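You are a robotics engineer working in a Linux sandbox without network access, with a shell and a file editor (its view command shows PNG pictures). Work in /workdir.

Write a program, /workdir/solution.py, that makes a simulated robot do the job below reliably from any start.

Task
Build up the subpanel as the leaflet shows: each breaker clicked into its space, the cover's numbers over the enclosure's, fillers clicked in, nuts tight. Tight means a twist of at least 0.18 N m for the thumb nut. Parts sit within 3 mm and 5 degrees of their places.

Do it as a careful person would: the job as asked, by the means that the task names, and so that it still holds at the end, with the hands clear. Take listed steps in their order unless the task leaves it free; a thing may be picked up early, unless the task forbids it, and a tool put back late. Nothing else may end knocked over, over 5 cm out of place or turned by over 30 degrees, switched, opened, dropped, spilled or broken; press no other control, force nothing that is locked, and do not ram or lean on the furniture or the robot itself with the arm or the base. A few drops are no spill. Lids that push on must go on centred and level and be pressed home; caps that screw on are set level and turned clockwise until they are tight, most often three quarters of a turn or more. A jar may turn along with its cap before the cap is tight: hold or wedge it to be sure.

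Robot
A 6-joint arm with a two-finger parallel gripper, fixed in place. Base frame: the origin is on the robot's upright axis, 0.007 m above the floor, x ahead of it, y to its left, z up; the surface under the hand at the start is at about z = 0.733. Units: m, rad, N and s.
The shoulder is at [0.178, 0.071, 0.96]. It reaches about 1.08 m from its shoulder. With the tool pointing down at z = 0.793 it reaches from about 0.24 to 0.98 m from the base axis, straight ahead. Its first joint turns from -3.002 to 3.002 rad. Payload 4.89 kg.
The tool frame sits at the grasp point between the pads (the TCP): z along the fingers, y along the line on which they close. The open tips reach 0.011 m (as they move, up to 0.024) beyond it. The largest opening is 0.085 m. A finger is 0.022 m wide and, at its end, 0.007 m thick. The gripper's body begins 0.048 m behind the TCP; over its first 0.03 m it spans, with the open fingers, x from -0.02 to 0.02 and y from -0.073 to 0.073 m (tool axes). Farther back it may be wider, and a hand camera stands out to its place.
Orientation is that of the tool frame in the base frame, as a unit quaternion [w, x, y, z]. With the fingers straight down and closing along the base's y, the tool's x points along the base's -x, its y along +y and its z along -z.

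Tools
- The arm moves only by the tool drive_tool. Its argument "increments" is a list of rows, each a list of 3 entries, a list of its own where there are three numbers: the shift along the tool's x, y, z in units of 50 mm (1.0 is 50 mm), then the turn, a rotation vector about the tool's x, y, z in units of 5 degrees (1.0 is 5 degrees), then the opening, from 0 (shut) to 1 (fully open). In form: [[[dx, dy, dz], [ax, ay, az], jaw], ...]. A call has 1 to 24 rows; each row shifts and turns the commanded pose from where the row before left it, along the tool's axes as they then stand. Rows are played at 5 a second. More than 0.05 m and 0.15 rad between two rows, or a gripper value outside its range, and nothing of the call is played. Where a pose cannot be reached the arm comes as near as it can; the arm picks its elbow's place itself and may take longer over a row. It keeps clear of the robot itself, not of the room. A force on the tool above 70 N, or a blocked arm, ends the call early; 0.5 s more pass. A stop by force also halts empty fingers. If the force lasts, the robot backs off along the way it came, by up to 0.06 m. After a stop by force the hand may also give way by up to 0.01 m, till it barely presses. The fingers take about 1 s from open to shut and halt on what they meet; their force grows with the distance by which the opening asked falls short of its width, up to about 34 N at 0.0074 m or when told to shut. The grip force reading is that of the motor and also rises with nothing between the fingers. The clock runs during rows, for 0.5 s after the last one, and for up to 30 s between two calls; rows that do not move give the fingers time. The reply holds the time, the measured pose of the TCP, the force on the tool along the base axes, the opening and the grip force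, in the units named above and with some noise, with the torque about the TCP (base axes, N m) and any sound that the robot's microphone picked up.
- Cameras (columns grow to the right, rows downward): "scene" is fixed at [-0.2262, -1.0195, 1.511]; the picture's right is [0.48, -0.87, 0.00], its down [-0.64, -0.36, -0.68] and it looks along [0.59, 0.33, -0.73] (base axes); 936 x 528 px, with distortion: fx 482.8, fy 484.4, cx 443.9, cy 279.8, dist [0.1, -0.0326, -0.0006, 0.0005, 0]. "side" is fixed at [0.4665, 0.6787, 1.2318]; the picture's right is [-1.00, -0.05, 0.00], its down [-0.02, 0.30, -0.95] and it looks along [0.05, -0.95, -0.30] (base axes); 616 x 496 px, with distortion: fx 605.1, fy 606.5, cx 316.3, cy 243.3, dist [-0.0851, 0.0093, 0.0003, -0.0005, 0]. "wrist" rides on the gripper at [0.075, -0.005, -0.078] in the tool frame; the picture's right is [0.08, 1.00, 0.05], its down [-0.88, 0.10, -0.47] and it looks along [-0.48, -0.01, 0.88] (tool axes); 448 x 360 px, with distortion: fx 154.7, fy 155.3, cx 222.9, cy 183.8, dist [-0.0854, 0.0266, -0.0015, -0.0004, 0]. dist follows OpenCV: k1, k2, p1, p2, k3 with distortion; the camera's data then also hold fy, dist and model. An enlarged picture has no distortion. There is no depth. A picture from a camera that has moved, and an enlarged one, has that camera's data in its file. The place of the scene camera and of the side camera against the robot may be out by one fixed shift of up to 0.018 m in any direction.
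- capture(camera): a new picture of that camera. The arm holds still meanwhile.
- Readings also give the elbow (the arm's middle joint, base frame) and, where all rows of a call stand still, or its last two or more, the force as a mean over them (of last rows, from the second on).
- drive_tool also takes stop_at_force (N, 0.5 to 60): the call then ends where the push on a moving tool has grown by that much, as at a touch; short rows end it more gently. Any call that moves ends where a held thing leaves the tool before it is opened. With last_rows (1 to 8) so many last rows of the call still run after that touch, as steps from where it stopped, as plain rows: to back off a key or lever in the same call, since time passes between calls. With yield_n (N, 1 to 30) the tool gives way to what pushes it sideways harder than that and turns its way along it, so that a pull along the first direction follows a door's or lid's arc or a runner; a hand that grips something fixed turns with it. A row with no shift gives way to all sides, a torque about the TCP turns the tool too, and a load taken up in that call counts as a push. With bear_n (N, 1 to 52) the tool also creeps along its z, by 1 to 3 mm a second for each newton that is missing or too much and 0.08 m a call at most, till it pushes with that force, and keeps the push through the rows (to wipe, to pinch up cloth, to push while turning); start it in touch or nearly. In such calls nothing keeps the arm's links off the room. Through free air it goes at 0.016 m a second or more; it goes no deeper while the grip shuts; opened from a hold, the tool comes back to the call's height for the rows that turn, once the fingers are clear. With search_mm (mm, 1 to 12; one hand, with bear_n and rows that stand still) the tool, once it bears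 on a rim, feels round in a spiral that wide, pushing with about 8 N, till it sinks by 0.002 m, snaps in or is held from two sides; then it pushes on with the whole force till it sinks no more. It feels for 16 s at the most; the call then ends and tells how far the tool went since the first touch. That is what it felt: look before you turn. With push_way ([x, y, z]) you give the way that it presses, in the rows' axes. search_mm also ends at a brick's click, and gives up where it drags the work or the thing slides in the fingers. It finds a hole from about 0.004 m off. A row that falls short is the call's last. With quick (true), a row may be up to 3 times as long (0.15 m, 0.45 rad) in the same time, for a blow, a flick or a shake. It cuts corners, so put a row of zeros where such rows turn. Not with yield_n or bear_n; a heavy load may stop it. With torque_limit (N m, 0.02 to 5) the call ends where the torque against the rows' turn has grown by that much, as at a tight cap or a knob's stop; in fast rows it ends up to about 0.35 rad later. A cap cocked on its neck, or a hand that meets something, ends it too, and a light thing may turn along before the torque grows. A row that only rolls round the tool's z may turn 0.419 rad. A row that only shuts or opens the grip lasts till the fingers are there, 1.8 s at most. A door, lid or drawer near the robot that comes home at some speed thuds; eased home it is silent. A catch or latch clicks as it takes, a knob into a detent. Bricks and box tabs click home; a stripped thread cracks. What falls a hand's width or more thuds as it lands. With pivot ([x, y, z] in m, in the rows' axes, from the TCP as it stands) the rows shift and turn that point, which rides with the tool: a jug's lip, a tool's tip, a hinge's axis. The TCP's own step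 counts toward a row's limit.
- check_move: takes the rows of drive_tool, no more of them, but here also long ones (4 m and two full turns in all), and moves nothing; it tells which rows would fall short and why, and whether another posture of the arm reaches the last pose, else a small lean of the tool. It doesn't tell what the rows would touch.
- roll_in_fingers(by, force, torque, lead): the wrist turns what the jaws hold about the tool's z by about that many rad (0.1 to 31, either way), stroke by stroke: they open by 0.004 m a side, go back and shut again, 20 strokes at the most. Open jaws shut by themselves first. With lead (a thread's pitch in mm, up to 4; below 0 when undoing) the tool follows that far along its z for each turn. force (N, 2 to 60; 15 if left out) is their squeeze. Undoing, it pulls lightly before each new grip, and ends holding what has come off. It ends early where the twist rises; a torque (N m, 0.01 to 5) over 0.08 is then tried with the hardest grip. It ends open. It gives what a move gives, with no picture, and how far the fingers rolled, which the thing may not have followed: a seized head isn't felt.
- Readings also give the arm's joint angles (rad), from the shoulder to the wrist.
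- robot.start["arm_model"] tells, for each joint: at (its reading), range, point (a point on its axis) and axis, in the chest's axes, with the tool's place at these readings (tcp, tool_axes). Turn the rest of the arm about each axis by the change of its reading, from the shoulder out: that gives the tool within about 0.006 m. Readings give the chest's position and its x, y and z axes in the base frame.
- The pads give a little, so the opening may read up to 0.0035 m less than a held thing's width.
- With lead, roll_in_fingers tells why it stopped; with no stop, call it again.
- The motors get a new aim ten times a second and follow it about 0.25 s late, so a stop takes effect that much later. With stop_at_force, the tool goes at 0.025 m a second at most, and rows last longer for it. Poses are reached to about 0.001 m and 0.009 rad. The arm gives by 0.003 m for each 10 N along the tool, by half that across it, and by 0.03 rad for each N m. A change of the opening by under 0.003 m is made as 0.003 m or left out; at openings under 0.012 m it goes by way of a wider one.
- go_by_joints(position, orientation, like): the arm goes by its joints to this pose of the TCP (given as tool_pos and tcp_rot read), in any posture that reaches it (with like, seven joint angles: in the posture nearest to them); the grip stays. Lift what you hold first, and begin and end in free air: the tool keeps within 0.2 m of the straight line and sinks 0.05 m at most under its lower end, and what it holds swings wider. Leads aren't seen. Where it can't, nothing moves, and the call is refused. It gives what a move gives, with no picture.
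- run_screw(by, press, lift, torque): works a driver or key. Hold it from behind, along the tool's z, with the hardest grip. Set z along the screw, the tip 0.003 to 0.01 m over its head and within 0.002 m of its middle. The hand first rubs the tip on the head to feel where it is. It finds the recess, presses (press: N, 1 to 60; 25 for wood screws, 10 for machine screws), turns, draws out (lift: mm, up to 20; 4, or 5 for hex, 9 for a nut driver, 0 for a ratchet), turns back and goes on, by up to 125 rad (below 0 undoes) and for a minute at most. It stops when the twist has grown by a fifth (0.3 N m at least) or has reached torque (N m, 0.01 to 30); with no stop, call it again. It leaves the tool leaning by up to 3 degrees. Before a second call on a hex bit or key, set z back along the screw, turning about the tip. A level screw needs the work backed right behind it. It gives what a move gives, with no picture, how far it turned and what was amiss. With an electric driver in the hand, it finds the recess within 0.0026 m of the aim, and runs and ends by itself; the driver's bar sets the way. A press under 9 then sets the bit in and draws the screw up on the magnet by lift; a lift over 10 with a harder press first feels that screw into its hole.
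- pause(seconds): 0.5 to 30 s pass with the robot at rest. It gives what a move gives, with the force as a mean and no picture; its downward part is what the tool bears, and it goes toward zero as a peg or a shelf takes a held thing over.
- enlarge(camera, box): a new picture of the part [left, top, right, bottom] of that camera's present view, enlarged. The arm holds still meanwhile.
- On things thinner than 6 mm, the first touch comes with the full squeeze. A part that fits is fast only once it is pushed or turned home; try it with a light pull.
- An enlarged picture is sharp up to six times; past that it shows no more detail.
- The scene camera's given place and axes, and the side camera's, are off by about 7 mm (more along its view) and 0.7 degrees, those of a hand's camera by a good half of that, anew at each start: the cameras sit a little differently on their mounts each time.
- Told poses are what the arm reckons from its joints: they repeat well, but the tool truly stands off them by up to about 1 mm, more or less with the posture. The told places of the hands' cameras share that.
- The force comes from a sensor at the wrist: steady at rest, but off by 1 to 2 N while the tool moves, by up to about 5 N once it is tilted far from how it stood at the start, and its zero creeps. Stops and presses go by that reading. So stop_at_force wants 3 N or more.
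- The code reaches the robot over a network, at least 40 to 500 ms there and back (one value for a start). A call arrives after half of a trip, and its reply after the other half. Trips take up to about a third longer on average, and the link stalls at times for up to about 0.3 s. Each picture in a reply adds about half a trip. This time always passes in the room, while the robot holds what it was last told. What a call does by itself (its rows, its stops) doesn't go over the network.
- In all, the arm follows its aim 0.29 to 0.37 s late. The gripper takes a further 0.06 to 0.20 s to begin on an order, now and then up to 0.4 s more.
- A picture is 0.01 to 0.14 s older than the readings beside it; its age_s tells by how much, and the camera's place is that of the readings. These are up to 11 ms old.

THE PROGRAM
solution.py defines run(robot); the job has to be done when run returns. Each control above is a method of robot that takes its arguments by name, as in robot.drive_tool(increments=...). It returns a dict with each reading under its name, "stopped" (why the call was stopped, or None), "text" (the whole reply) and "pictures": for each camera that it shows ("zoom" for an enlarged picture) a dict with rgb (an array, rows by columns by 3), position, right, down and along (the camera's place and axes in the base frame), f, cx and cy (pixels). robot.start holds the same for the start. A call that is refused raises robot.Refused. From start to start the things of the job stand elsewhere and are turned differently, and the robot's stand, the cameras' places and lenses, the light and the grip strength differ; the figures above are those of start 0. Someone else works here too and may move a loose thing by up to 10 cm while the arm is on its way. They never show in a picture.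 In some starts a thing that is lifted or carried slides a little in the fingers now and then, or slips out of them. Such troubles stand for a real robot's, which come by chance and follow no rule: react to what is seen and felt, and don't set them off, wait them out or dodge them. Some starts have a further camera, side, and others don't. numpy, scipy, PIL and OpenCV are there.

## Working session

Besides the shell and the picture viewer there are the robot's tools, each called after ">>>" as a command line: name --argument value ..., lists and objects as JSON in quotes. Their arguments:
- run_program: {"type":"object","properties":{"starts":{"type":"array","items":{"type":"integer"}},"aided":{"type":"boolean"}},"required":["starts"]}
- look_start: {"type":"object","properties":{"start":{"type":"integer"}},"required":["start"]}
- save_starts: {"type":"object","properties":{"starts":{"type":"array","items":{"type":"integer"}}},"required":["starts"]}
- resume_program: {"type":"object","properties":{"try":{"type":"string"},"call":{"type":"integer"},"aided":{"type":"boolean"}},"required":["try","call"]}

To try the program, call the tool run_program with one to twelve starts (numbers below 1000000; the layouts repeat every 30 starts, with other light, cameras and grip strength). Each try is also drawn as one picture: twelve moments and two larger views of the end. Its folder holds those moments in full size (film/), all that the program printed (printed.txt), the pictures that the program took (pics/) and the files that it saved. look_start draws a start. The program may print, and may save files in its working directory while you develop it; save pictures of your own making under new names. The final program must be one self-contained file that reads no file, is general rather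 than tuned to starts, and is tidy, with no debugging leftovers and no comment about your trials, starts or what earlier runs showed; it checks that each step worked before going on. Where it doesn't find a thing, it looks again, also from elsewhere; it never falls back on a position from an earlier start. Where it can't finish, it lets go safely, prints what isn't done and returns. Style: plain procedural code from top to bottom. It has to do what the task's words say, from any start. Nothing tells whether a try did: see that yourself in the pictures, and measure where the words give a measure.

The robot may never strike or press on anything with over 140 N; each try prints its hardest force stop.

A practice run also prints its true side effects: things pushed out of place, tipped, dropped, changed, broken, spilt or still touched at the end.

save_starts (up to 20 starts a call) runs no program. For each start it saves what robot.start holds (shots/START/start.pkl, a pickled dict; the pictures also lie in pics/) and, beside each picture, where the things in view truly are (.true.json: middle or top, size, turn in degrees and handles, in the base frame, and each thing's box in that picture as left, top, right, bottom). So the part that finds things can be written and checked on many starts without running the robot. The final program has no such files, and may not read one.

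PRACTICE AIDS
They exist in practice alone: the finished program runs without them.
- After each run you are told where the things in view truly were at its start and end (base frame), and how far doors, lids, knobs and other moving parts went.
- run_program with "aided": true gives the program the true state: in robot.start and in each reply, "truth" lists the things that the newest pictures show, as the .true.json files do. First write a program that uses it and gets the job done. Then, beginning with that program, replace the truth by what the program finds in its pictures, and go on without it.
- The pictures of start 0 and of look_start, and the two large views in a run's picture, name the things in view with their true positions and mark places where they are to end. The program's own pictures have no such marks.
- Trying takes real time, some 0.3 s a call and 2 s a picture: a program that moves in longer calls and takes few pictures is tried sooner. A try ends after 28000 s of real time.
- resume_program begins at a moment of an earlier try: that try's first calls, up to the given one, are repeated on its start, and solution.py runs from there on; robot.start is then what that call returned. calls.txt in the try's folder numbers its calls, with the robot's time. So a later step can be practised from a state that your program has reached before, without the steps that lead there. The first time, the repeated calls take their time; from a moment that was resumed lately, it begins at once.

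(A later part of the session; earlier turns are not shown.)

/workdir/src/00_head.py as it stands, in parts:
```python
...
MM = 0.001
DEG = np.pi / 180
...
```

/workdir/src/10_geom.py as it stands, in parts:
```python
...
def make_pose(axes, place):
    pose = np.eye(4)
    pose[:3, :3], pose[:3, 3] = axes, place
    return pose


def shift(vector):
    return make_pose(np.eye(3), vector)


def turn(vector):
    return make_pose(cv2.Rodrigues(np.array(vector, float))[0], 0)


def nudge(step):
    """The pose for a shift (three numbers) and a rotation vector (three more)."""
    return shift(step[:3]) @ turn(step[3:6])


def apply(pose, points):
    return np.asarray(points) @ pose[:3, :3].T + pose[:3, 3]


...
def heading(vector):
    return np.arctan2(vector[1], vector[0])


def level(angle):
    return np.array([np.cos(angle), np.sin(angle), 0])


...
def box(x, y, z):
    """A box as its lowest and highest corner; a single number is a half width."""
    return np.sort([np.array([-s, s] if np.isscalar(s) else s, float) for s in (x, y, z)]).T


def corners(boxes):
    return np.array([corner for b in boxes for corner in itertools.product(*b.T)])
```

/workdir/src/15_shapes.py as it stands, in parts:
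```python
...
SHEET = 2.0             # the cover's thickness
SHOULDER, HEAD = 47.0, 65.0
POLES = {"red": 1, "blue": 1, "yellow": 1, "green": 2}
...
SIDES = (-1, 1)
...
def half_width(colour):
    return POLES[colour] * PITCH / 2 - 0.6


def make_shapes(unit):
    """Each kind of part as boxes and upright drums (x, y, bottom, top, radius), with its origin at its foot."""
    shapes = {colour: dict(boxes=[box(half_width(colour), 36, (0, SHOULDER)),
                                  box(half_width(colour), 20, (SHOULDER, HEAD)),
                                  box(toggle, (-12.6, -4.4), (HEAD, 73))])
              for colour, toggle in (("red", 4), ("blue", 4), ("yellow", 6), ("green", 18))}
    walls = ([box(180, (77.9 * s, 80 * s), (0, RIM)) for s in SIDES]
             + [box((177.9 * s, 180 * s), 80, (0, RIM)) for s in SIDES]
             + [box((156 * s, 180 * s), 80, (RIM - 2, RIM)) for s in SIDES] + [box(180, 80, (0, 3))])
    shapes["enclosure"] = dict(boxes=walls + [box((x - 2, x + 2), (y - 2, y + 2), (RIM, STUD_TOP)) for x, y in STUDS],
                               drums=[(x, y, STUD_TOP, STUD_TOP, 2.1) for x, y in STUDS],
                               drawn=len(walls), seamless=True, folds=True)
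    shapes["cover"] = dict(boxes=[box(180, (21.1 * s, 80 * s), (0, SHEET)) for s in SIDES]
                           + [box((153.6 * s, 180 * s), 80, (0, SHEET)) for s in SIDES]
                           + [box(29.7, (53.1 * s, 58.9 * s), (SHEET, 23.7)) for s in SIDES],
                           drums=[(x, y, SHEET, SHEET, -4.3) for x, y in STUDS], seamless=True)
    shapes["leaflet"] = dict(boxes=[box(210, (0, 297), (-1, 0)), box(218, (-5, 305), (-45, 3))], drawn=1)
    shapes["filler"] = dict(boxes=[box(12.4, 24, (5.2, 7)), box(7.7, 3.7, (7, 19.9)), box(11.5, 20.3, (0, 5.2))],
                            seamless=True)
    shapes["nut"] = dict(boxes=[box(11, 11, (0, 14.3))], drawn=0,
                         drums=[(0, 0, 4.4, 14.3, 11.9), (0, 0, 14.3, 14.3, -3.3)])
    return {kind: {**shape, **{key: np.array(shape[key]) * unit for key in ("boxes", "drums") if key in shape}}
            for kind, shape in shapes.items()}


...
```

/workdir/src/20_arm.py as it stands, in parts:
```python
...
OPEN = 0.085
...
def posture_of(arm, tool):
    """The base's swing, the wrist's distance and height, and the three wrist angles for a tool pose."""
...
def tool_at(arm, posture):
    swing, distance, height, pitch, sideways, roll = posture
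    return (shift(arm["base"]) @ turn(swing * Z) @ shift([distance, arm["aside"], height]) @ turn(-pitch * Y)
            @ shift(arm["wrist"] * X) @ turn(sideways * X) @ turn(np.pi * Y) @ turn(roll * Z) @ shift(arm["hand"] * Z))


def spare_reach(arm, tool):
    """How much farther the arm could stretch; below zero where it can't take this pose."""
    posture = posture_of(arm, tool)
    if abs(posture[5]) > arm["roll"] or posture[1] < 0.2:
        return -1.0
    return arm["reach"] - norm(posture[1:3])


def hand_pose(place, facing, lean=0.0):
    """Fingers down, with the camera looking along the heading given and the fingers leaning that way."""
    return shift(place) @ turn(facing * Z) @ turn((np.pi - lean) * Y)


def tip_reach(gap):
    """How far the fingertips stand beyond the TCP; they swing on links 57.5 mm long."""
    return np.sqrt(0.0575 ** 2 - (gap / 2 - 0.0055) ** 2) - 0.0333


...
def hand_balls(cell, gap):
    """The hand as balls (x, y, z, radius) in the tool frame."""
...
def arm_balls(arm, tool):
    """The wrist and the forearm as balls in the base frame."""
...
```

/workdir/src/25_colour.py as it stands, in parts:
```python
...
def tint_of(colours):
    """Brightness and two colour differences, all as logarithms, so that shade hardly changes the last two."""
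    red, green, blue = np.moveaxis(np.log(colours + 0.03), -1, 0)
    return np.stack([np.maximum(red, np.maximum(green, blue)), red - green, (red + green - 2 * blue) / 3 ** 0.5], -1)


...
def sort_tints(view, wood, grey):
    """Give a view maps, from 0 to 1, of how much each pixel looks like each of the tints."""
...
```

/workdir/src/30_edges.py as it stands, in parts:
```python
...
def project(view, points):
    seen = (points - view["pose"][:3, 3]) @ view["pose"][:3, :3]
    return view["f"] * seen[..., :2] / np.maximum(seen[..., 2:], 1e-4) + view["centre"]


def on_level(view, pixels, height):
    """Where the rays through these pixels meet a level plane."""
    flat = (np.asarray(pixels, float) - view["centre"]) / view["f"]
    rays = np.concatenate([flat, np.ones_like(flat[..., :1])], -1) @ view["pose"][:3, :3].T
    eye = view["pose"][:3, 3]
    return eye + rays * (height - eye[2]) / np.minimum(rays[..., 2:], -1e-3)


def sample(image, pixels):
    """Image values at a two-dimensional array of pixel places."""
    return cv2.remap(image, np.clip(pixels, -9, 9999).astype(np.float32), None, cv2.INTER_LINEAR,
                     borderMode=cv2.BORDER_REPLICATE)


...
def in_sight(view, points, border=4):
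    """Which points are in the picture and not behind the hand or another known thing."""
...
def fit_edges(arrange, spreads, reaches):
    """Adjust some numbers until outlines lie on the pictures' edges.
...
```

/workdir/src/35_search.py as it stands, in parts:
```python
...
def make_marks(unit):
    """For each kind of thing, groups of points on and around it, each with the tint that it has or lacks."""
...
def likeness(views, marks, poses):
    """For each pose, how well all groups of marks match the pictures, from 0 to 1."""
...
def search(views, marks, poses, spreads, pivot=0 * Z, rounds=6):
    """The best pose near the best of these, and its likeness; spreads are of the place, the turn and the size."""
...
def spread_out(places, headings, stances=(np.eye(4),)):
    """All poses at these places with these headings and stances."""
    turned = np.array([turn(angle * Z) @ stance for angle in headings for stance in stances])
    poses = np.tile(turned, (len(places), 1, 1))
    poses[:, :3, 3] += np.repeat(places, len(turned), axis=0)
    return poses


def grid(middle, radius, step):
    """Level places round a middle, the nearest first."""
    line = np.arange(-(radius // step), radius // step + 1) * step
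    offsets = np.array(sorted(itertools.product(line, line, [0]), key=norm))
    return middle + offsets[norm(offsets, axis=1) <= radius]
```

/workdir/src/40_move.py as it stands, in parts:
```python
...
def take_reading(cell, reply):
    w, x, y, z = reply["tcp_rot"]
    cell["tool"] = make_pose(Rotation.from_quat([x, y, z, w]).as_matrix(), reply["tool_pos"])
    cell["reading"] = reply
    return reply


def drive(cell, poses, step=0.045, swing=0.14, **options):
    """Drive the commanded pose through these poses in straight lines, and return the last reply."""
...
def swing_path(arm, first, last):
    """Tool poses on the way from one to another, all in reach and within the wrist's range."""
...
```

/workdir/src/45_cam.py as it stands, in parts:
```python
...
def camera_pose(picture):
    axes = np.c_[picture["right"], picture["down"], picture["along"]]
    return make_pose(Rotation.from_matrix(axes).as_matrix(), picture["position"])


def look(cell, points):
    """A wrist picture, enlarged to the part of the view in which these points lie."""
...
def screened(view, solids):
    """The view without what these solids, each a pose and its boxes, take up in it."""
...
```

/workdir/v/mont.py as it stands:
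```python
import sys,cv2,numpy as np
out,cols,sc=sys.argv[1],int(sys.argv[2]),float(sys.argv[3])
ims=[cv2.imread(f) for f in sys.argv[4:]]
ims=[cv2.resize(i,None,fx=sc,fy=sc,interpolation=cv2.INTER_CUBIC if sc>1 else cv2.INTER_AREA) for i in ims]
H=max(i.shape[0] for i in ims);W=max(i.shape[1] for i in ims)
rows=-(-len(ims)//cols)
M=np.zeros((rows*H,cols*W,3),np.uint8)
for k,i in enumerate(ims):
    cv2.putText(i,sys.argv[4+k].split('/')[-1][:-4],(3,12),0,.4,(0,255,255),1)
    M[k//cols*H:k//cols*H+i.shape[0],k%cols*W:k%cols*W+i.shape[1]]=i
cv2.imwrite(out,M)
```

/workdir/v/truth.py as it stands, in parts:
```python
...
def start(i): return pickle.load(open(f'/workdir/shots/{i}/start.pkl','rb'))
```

```bash
cd /workdir && rm src/base0.py && python3 - <<'E'
s=open('src/10_geom.py').read()
s=s.replace('''def apply(''','''def slid(pose, step):
    """The pose after a level shift (two numbers) and a turn on the spot (a third)."""
    return make_pose(turn(step[2] * Z)[:3, :3] @ pose[:3, :3], pose[:3, 3] + [step[0], step[1], 0])


def apply(''')
s+='''

def bounds(boxes, extra=0.0):
    """The corners of one box round all of these."""
    return corners([np.array([boxes[:, 0].min(0) - extra, boxes[:, 1].max(0) + extra])])
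'''
open('src/10_geom.py','w').write(s)
s=open('src/40_move.py').read()
s=s.replace('''    cell["reading"] = reply
''','''    cell["reading"] = reply
    cell["clicked"] |= any(word in str(reply.get("heard")) for word in ("snap", "click"))
''')
open('src/40_move.py','w').write(s)
E
cat > src/22_grips.py <<'E'


def make_grips(unit):
    """For each part, the ways to hold it: the tool's pose in its frame, the width, and whether it can be fitted so."""
    steep, aslant, around = (0, 8, -8, 16, -16), (0, 15, -15, 30, -30, 45, -45), range(-180, 180, 15)
    # Each row: the closing axis, the width, the fingertips' place, its shift with the lean, the depth, the leans.
    table = {colour: [(Y, 40, (0, 0, SHOULDER + 2), (14, 0, 12), 0, steep),
                      *[(Y, 72, (0, 0, 26), (0, 0, 0), depth, around) for depth in (6, 0)],
                      (Y, 40, (0, 0, SHOULDER + 2), (0, 0, 12), 0, range(-90, 91, 15)),
                      (X, 2 * half_width(colour), (0, 0, 26), (0, 0, 0), 0, around),
                      *[(Z, HEAD, (0, y, HEAD / 2), (0, 0, 0), 0, around) for y in (10, 20)]] for colour in POLES}
    table["cover"] = [(axis, width, (0, 56 * side, SHEET + 2), (0, 0, 12), 0, leans)
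                      for axis, width, leans in ((Y, 5.8, steep), (Y, 5.8, aslant), (X, 59.4, aslant)) for side in SIDES]
    table["filler"] = [(Y, 7.4, (0, 0, 9), (0, 0, 12), 0, steep), (Y, 7.4, (0, 0, 9), (0, 0, 12), 0, aslant),
                       (X, 15.4, (0, 0, 9), (0, 0, 12), 0, aslant), (Y, 48, (0, 0, 5), (0, 0, 0), 0, around)]
    table["nut"] = [(Y, 24.7, (0, 0, 5), (0, 0, 0), 0, steep[:1]), (Y, 24.7, (0, 0, 2.5), (0, 0, 12), 0, aslant),
                    (Y, 24.7, (0, 0, 7), (0, 0, 0), -3, around)]
    grips = {kind: [] for kind in table}
    for kind, rows in table.items():
        alike = {"filler": 2, "nut": 12}.get(kind, 1)
        for axis, width, place, offset, depth, leans in rows:
            down = -X if axis is Z else -Z
            for lean, side, k in itertools.product(leans, SIDES, range(alike)):
                tips = shift((place + abs(np.sin(lean * DEG)) * np.array(offset)) * unit) @ turn(lean * DEG * axis)
                hand = make_pose(np.c_[np.cross(side * axis, down), side * axis, down], 0)
                if side == 1 or alike == 1:
                    grips[kind].append(dict(pose=tips @ hand @ shift((depth * unit - tip_reach(width * unit)) * Z),
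                                            spin=turn(2 * np.pi * k / alike * Z), width=width * unit,
                                            final=set(leans) <= set(steep)))
    return grips
E
cat > src/42_room.py <<'E'


# ---------------------------------------------------------------- keeping clear of things

MARGIN = 1.5 * MM
HOVER = 0.105           # above the table: clear of everything but the leaflet


def solids_of(cell, things):
    return [(thing["pose"], cell["shapes"][thing["kind"]]["boxes"]) for thing in things]


def others(cell, thing):
    return [other for other in cell["things"] if other is not thing]


def obstacles(cell, things, measured=None):
    """The boxes of these things as frames and half sizes; those of roughly known things are padded."""
    frames, halves = [], []
    for thing in things:
        for solid in cell["shapes"][thing["kind"]]["boxes"]:
            frames.append(inv(thing["pose"] @ shift(solid.mean(0)))[:3])
            halves.append(np.ptp(solid, axis=0) / 2 + (0 if thing is measured or thing.get("fitted") else 3 * MM))
    return np.vstack(frames), np.concatenate(halves)


def clearance(room, balls):
    frames, halves = room
    beyond = np.maximum(abs(balls[:, :3] @ frames[:, :3].T + frames[:, 3]) - halves, 0) ** 2
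    return (np.sqrt((beyond[:, 0::3] + beyond[:, 1::3] + beyond[:, 2::3]).min(1)) - balls[:, 3]).min()


def lattice(boxes, pose):
    """Boxes as balls of no size."""
    points = np.vstack([np.stack(np.meshgrid(*[np.linspace(low, high, int((high - low) / 0.02) + 2) for low, high in solid.T]),
                                 -1).reshape(-1, 3) for solid in boxes])
    return np.c_[apply(pose, points), np.zeros(len(points))]


def balls_at(cell, tool, hand):
    return np.vstack([np.c_[apply(tool, hand[:, :3]), hand[:, 3]], arm_balls(cell["arm"], tool)])


def is_free(cell, room, tools, hand):
    """Whether the arm reaches all these poses with the hand's balls clear of the things and the table."""
    if any(spare_reach(cell["arm"], tool) < -1e-6 for tool in tools):
        return False
    return all((balls[:, 2] - balls[:, 3]).min() - cell["table"] > MARGIN and clearance(room, balls) > MARGIN
               for balls in (balls_at(cell, tool, hand) for tool in tools))


def within_reach(arm, tool):
    """The pose, drawn in toward the robot and rolled back as far as needed."""
    posture = posture_of(arm, tool)
    posture[1] = np.clip(posture[1], 0.21, np.sqrt(arm["reach"] ** 2 - posture[2] ** 2))
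    posture[5] = np.clip(posture[5], 1e-3 - arm["roll"], arm["roll"] - 1e-3)
    return tool_at(arm, posture)


def travel(cell, goal):
    """Take the hand, and what it holds, to a pose by the lowest way that is clear."""
    arm, held, room = cell["arm"], cell["held"], obstacles(cell, cell["things"])
    hand = hand_balls(cell, max(cell["gap"], cell["reading"]["finger_gap"]))
    if held:
        hand = np.vstack([hand, lattice(cell["shapes"][held["kind"]]["boxes"], held["in hand"])])
    nearby = norm(goal[:2, 3] - cell["aim"][:2, 3]) < 0.1
    for height in (0.03, 0.06, HOVER, 0.14, 0.2, 0.26, 0.32)[0 if nearby else 2:]:
        stops = [cell["aim"], goal]
        for pose in stops[:]:
            lowest = (apply(pose, hand[:, :3])[:, 2] - hand[:, 3]).min()
            stops.insert(-1, within_reach(arm, shift(max(cell["table"] + height - lowest, 0) * Z) @ pose))
        path = [pose for first, last in zip(stops, stops[1:]) if abs(last - first).max() > 1e-4
                for pose in swing_path(arm, first, last)]
        if is_free(cell, room, path, hand):
            break
    else:
        raise RuntimeError("there is no clear way for the hand")
    stopped = path and drive(cell, path)["stopped"]
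    if stopped or norm(goal[:3, 3] - cell["tool"][:3, 3]) > 0.01:
        cell["aim"] = cell["tool"]
        raise RuntimeError(f"the hand did not arrive ({stopped})")
E
cat > src/50_find.py <<'E'


# ---------------------------------------------------------------- finding things

SMALL = ["green", "red", "blue", "yellow", "nut", "filler"]
ROUGH = (0.015, 0.015, 0.003, 0, 0, 0.08, 0.03)


def the(cell, kind):
    return next(thing for thing in cell["things"] if thing["kind"] == kind)


def bearing_of(cell, place):
    return heading(place - cell["arm"]["base"])


def survey(cell, bearings, distance=0.78, side=1):
    """Pictures of the table from high above, at these bearings from the robot."""
    views = []
    cell["gap"] = OPEN
    for bearing in bearings:
        below = shift([*cell["arm"]["base"][:2], cell["table"]]) @ turn(bearing * Z)
        place = apply(below, [distance, 0.05 * side, 0.36])
        travel(cell, within_reach(cell["arm"], hand_pose(place, bearing + side * np.pi / 2, -15 * DEG)))
        views.append(look(cell, apply(below, corners([box((0.38, 1.15), 0.3, 0)]))))
    return views


def survey_table(cell, variant=0):
    """Two rows of pictures over the work; each variant takes them from other places."""
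    bearings = bearing_of(cell, the(cell, "enclosure")["pose"][:3, 3]) + np.arange(-28, 53, 16) * DEG
    side, inward = SIDES[1 - variant % 2], 0.05 * (variant // 2 % 3)
    return (survey(cell, bearings[:0:-1] - 8 * DEG, 0.55 + inward, side) + survey(cell, bearings, 0.8 - inward, side))


def tints_at(views, points):
    return tint_of(np.vstack([sample(view["colours"], project(view, points)[None])[0][in_sight(view, points)]
                              for view in views]))


def set_size(cell, unit):
    shapes = make_shapes(unit)
    cell.update(unit=unit, shapes=shapes, marks=make_marks(unit), grips=make_grips(unit),
                stances={kind: stances(shapes[kind]["boxes"]) for kind in SMALL})


def find_large(cell, views, kind, middle):
    """Add the enclosure, the cover or the leaflet to the known things, with a rough pose and size."""
    stance = turn(60 * DEG * X) if kind == "leaflet" else np.eye(4)
    poses = spread_out(grid(middle, 0.6, 0.03), np.arange(0, 360, 12) * DEG, [stance])
    pose, score = search(views, cell["marks"][kind], poses, ROUGH, rounds=8)
    if score < 0.5:
        raise RuntimeError(f"the {kind} was not found")
    cell["things"].append(dict(kind=kind, pose=pose, fitted=kind == "enclosure"))


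def first_look(cell, variant):
    """Learn the table's tint and find the enclosure, round the place at which the scene camera is aimed."""
    scene = camera_pose(cell["robot"].start["pictures"]["scene"])
    middle = apply(scene, (cell["table"] - scene[2, 3]) / scene[2, 2] * Z)
    views = survey(cell, bearing_of(cell, middle) + np.array([-1, 0, 1]) * (14 + 7 * variant) * DEG, 0.74, SIDES[1 - variant % 2])
    tints = tints_at(views, grid(middle, 0.3, 0.01))
    cell["wood"] = np.median(tints[tints[:, 2] > np.percentile(tints[:, 2], 35)], axis=0)
    cell["grey"] = cell["wood"] - [0, 0.12, 0.32]
    for view in views:
        sort_tints(view, cell["wood"], cell["grey"])
    find_large(cell, views, "enclosure", middle)


def circle_enclosure(cell):
    """Pictures of the enclosure from all round."""
    pose, views = the(cell, "enclosure")["pose"], []
    bearing, room, hand = bearing_of(cell, pose[:3, 3]), obstacles(cell, cell["things"]), hand_balls(cell, OPEN) + [0, 0, 0, 0.02]
    for aside, height, facing, lean in ((0.15, 0.19, 90, -30), (-0.08, 0.19, 90, -30), (-0.1, 0.21, 90, 15), (0, 0.2, 0, 0),
                                        (0, 0.24, 0, -25), (0.1, 0.21, -90, 15), (0.08, 0.19, -90, -30), (-0.15, 0.19, -90, -30)):
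        place = pose[:3, 3] + aside * level(bearing + np.pi / 2) + height * Z
        tools = [within_reach(cell["arm"], hand_pose(place + rise * Z, bearing + facing * DEG, lean * DEG)) for rise in (0, 0.06, 0.12)]
        travel(cell, next((tool for tool in tools if is_free(cell, room, [tool], hand)), tools[-1]))
        views.append(look(cell, apply(pose, corners([box(0.2, 0.1, (0.05, 0.07))]))))
    return views


def calibrate(cell, near, far):
    """Fit the camera's mounting, the table's height and the parts' size to the outlines of enclosure and cover."""
    enclosure, cover, views = the(cell, "enclosure"), the(cell, "cover"), near + far
    size, floor = norm(enclosure["pose"][:3, 0]), enclosure["pose"][2, 3]
    rough = [shift([*thing["pose"][:2, 3], floor]) @ turn(heading(thing["pose"][:3, 0]) * Z) for thing in (enclosure, cover)]

    def poses(numbers):
        return [shift(numbers[6] * Z) @ slid(pose, step) for pose, step in zip(rough, numbers[8:14].reshape(2, 3))]

    def arrange(numbers):
        scaled, correction = poses(numbers) @ np.diag([size + numbers[7]] * 3 + [1]), nudge(numbers[:6])
        moved = [{**view, "pose": shift(error) @ view["told"] @ correction} for view, error in zip(views, numbers[14:].reshape(-1, 3))]
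        return ([(view, cell["shapes"]["enclosure"], scaled[0]) for view in moved]
                + [(view, cell["shapes"]["cover"], scaled[1]) for view in moved[len(near):]])

    spreads = [0.004] * 3 + [0.008] * 3 + [0.01, 0.02] + [0.01, 0.01, 0.03] * 2 + [0.4 * MM] * 3 * len(views)
    numbers, share = fit_edges(arrange, spreads, (16, 16, 12, 12, 9, 9, 6, 6, 4, 4, 3, 3, 2, 2, 1.2, 0.8))
    if share < 0.65:
        raise RuntimeError("the camera could not be calibrated on the enclosure")
    enclosure["pose"], cover["pose"] = poses(numbers)
    cell.update(correction=nudge(numbers[:6]), table=floor + numbers[6])
    for view in views:
        view["pose"] = view["told"] @ cell["correction"]
    mounts = np.array([inv(view["tool"]) @ view["pose"] for view in views])
    cell["mount"] = make_pose(Rotation.from_matrix(mounts[:, :3, :3]).mean().as_matrix(), mounts[:, :3, 3].mean(0))
    set_size(cell, cell["unit"] * (size + numbers[7]))


def right_way_round(cell, views, feature, pose):
    """The pose or its half turn, whichever puts a feature where the views show it, and how clearly so."""
    poses = np.array([pose, pose @ turn(np.pi * Z)])
    scores = likeness(views, cell["marks"][feature], poses)
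    return poses[scores.argmax()], np.ptp(scores)


def likely_poses(cell, views, kind, floor):
    """Resting poses of a part that would account for the patches of its tint."""
    own = cell["marks"][kind][cell["marks"][kind][:, 8] == 0]
    middle = (own[:, :3].min(0) + own[:, :3].max(0)) / 2
    turned = spread_out([0 * Z], np.arange(0, 360, 15) * DEG, cell["stances"][kind])
    offsets = turned[:, :3, :3] @ middle + turned[:, :3, 3]
    poses = [np.zeros((0, 4, 4))]
    for view in views:
        patches = (view["tints"][int(own[0, 6])] > 0.5) * view["clear"]
        _, _, stats, centres = cv2.connectedComponentsWithStats(patches)
        distances = norm(on_level(view, centres, floor) - view["pose"][:3, 3], axis=1)
        sizes = np.sqrt(stats[:, 4]) * distances / view["f"]
        for centre in centres[(sizes > 8 * MM) & (sizes < 75 * MM) & (distances < 0.8)]:
            poses.append(turned.copy())
            poses[-1][:, :3, 3] += on_level(view, centre, floor + offsets[:, 2:]) - offsets
    return np.concatenate(poses)


def best_match(cell, views, kind, poses, spreads=(0.004, 0.004, 0, 0, 0, 0.12, 0)):
    if not len(poses):
        return None, 0.0
    return search(views, cell["marks"][kind], poses, spreads, bounds(cell["shapes"][kind]["boxes"]).mean(0))


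def find_parts(cell, views, wanted):
    """Add to the known things as many of the wanted small parts as the views show."""
    views = [screened(view, solids_of(cell, cell["things"])) for view in views]
    for kind in sorted(wanted, key=SMALL.index):
        pose, score = best_match(cell, views, kind, likely_poses(cell, views, kind, cell["table"]))
        if score > 0.42:
            cell["things"].append(dict(kind=kind, pose=pose, score=score))
            views = [screened(view, solids_of(cell, cell["things"][-1:])) for view in views]
E
python3 - <<'E'
s=open('/workdir/src/15_shapes.py').read()
s=s.replace('''    shapes["filler"] =''','''    shapes["camera"] = dict(boxes=[box(60, 60, (-100, 20))])
    shapes["filler"] =''')
open('/workdir/src/15_shapes.py','w').write(s)
E
cat v/lf2.py; ls runs/005_start4/pics | grep -v json | tr '\n' ' '; python3 v/mont.py v/a.jpg 2 1.3 runs/008_start12/pics/$(ls runs/008_start12/pics | grep zoom.png | sed -n 10p) runs/008_start2/pics/$(ls runs/008_start2/pics | grep zoom.png | sed -n 10p)
```

```text
from core import *
import json
def jv(f):
    j=json.load(open(f+'.json'));j=j.get('camera',j) if isinstance(j.get('camera'),dict) else j
    j['rgb']=cv2.imread(f+'.png')[...,::-1];j.setdefault('f',j.get('fx'));return mk(j)
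V=[jv('../runs/004_start0/pics/00%d_zoom'%k) for k in range(1,8)]
L=np.load('L0.npy');sh=dict(boxes=np.array([box(210,(0,297),(-.1,0))])*MM)
def P(n): return L@nudge(n[:6])@np.diag([1,1+n[6],1,1])
n,s=fit_edges(lambda n:[(v,sh,P(n)) for v in V],[.02]*3+[.05]*3+[.02],[12,8,6,4,3,2,1,1]);print(n*1000,s);L=P(n);print(np.degrees(np.arccos(L[2,2])),L[:3,3])
ppm=3.2;Xg,Yg=np.meshgrid(np.arange(-215,215,1/ppm),np.arange(302,-5,-1/ppm));Q=apply(L,np.dstack([Xg,Yg,0*Xg])*MM)
im=np.zeros(Xg.shape+(3,),np.uint8)
for v in V:
    u=project(v,Q);ok=((u>1)&(u<[934,524])).all(2);im[ok]=sample(bgr(v),u)[ok]
for x in range(-200,210,20):
    cv2.putText(im,str(x),(int((x+215)*ppm)-10,12),0,.4,(0,255,255))
    for y in range(0,300,20): cv2.drawMarker(im,(int((x+215)*ppm),int((302-y)*ppm)),(255,0,255),0,5);cv2.putText(im,str(y),(0,int((302-y)*ppm)+4),0,.4,(0,255,255))
cv2.imwrite('a.jpg',im)
000_scene.png 000_side.png 000_wrist.png 003_zoom.png 004_zoom.png 005_zoom.png 006_zoom.png 007_zoom.png 011_zoom.png 012_zoom.png 015_zoom.png 016_zoom.png 017_zoom.png 021_zoom.png 022_zoom.png 025_zoom.png 026_zoom.png 027_zoom.png 033_zoom.png 034_zoom.png 035_zoom.png 036_zoom.png 037_zoom.png 041_zoom.png 042_zoom.png 043_zoom.png 047_zoom.png 048_zoom.png 049_zoom.png 053_zoom.png 054_zoom.png 055_zoom.png 060_zoom.png 061_zoom.png 062_zoom.png 063_zoom.png 064_zoom.png 
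```

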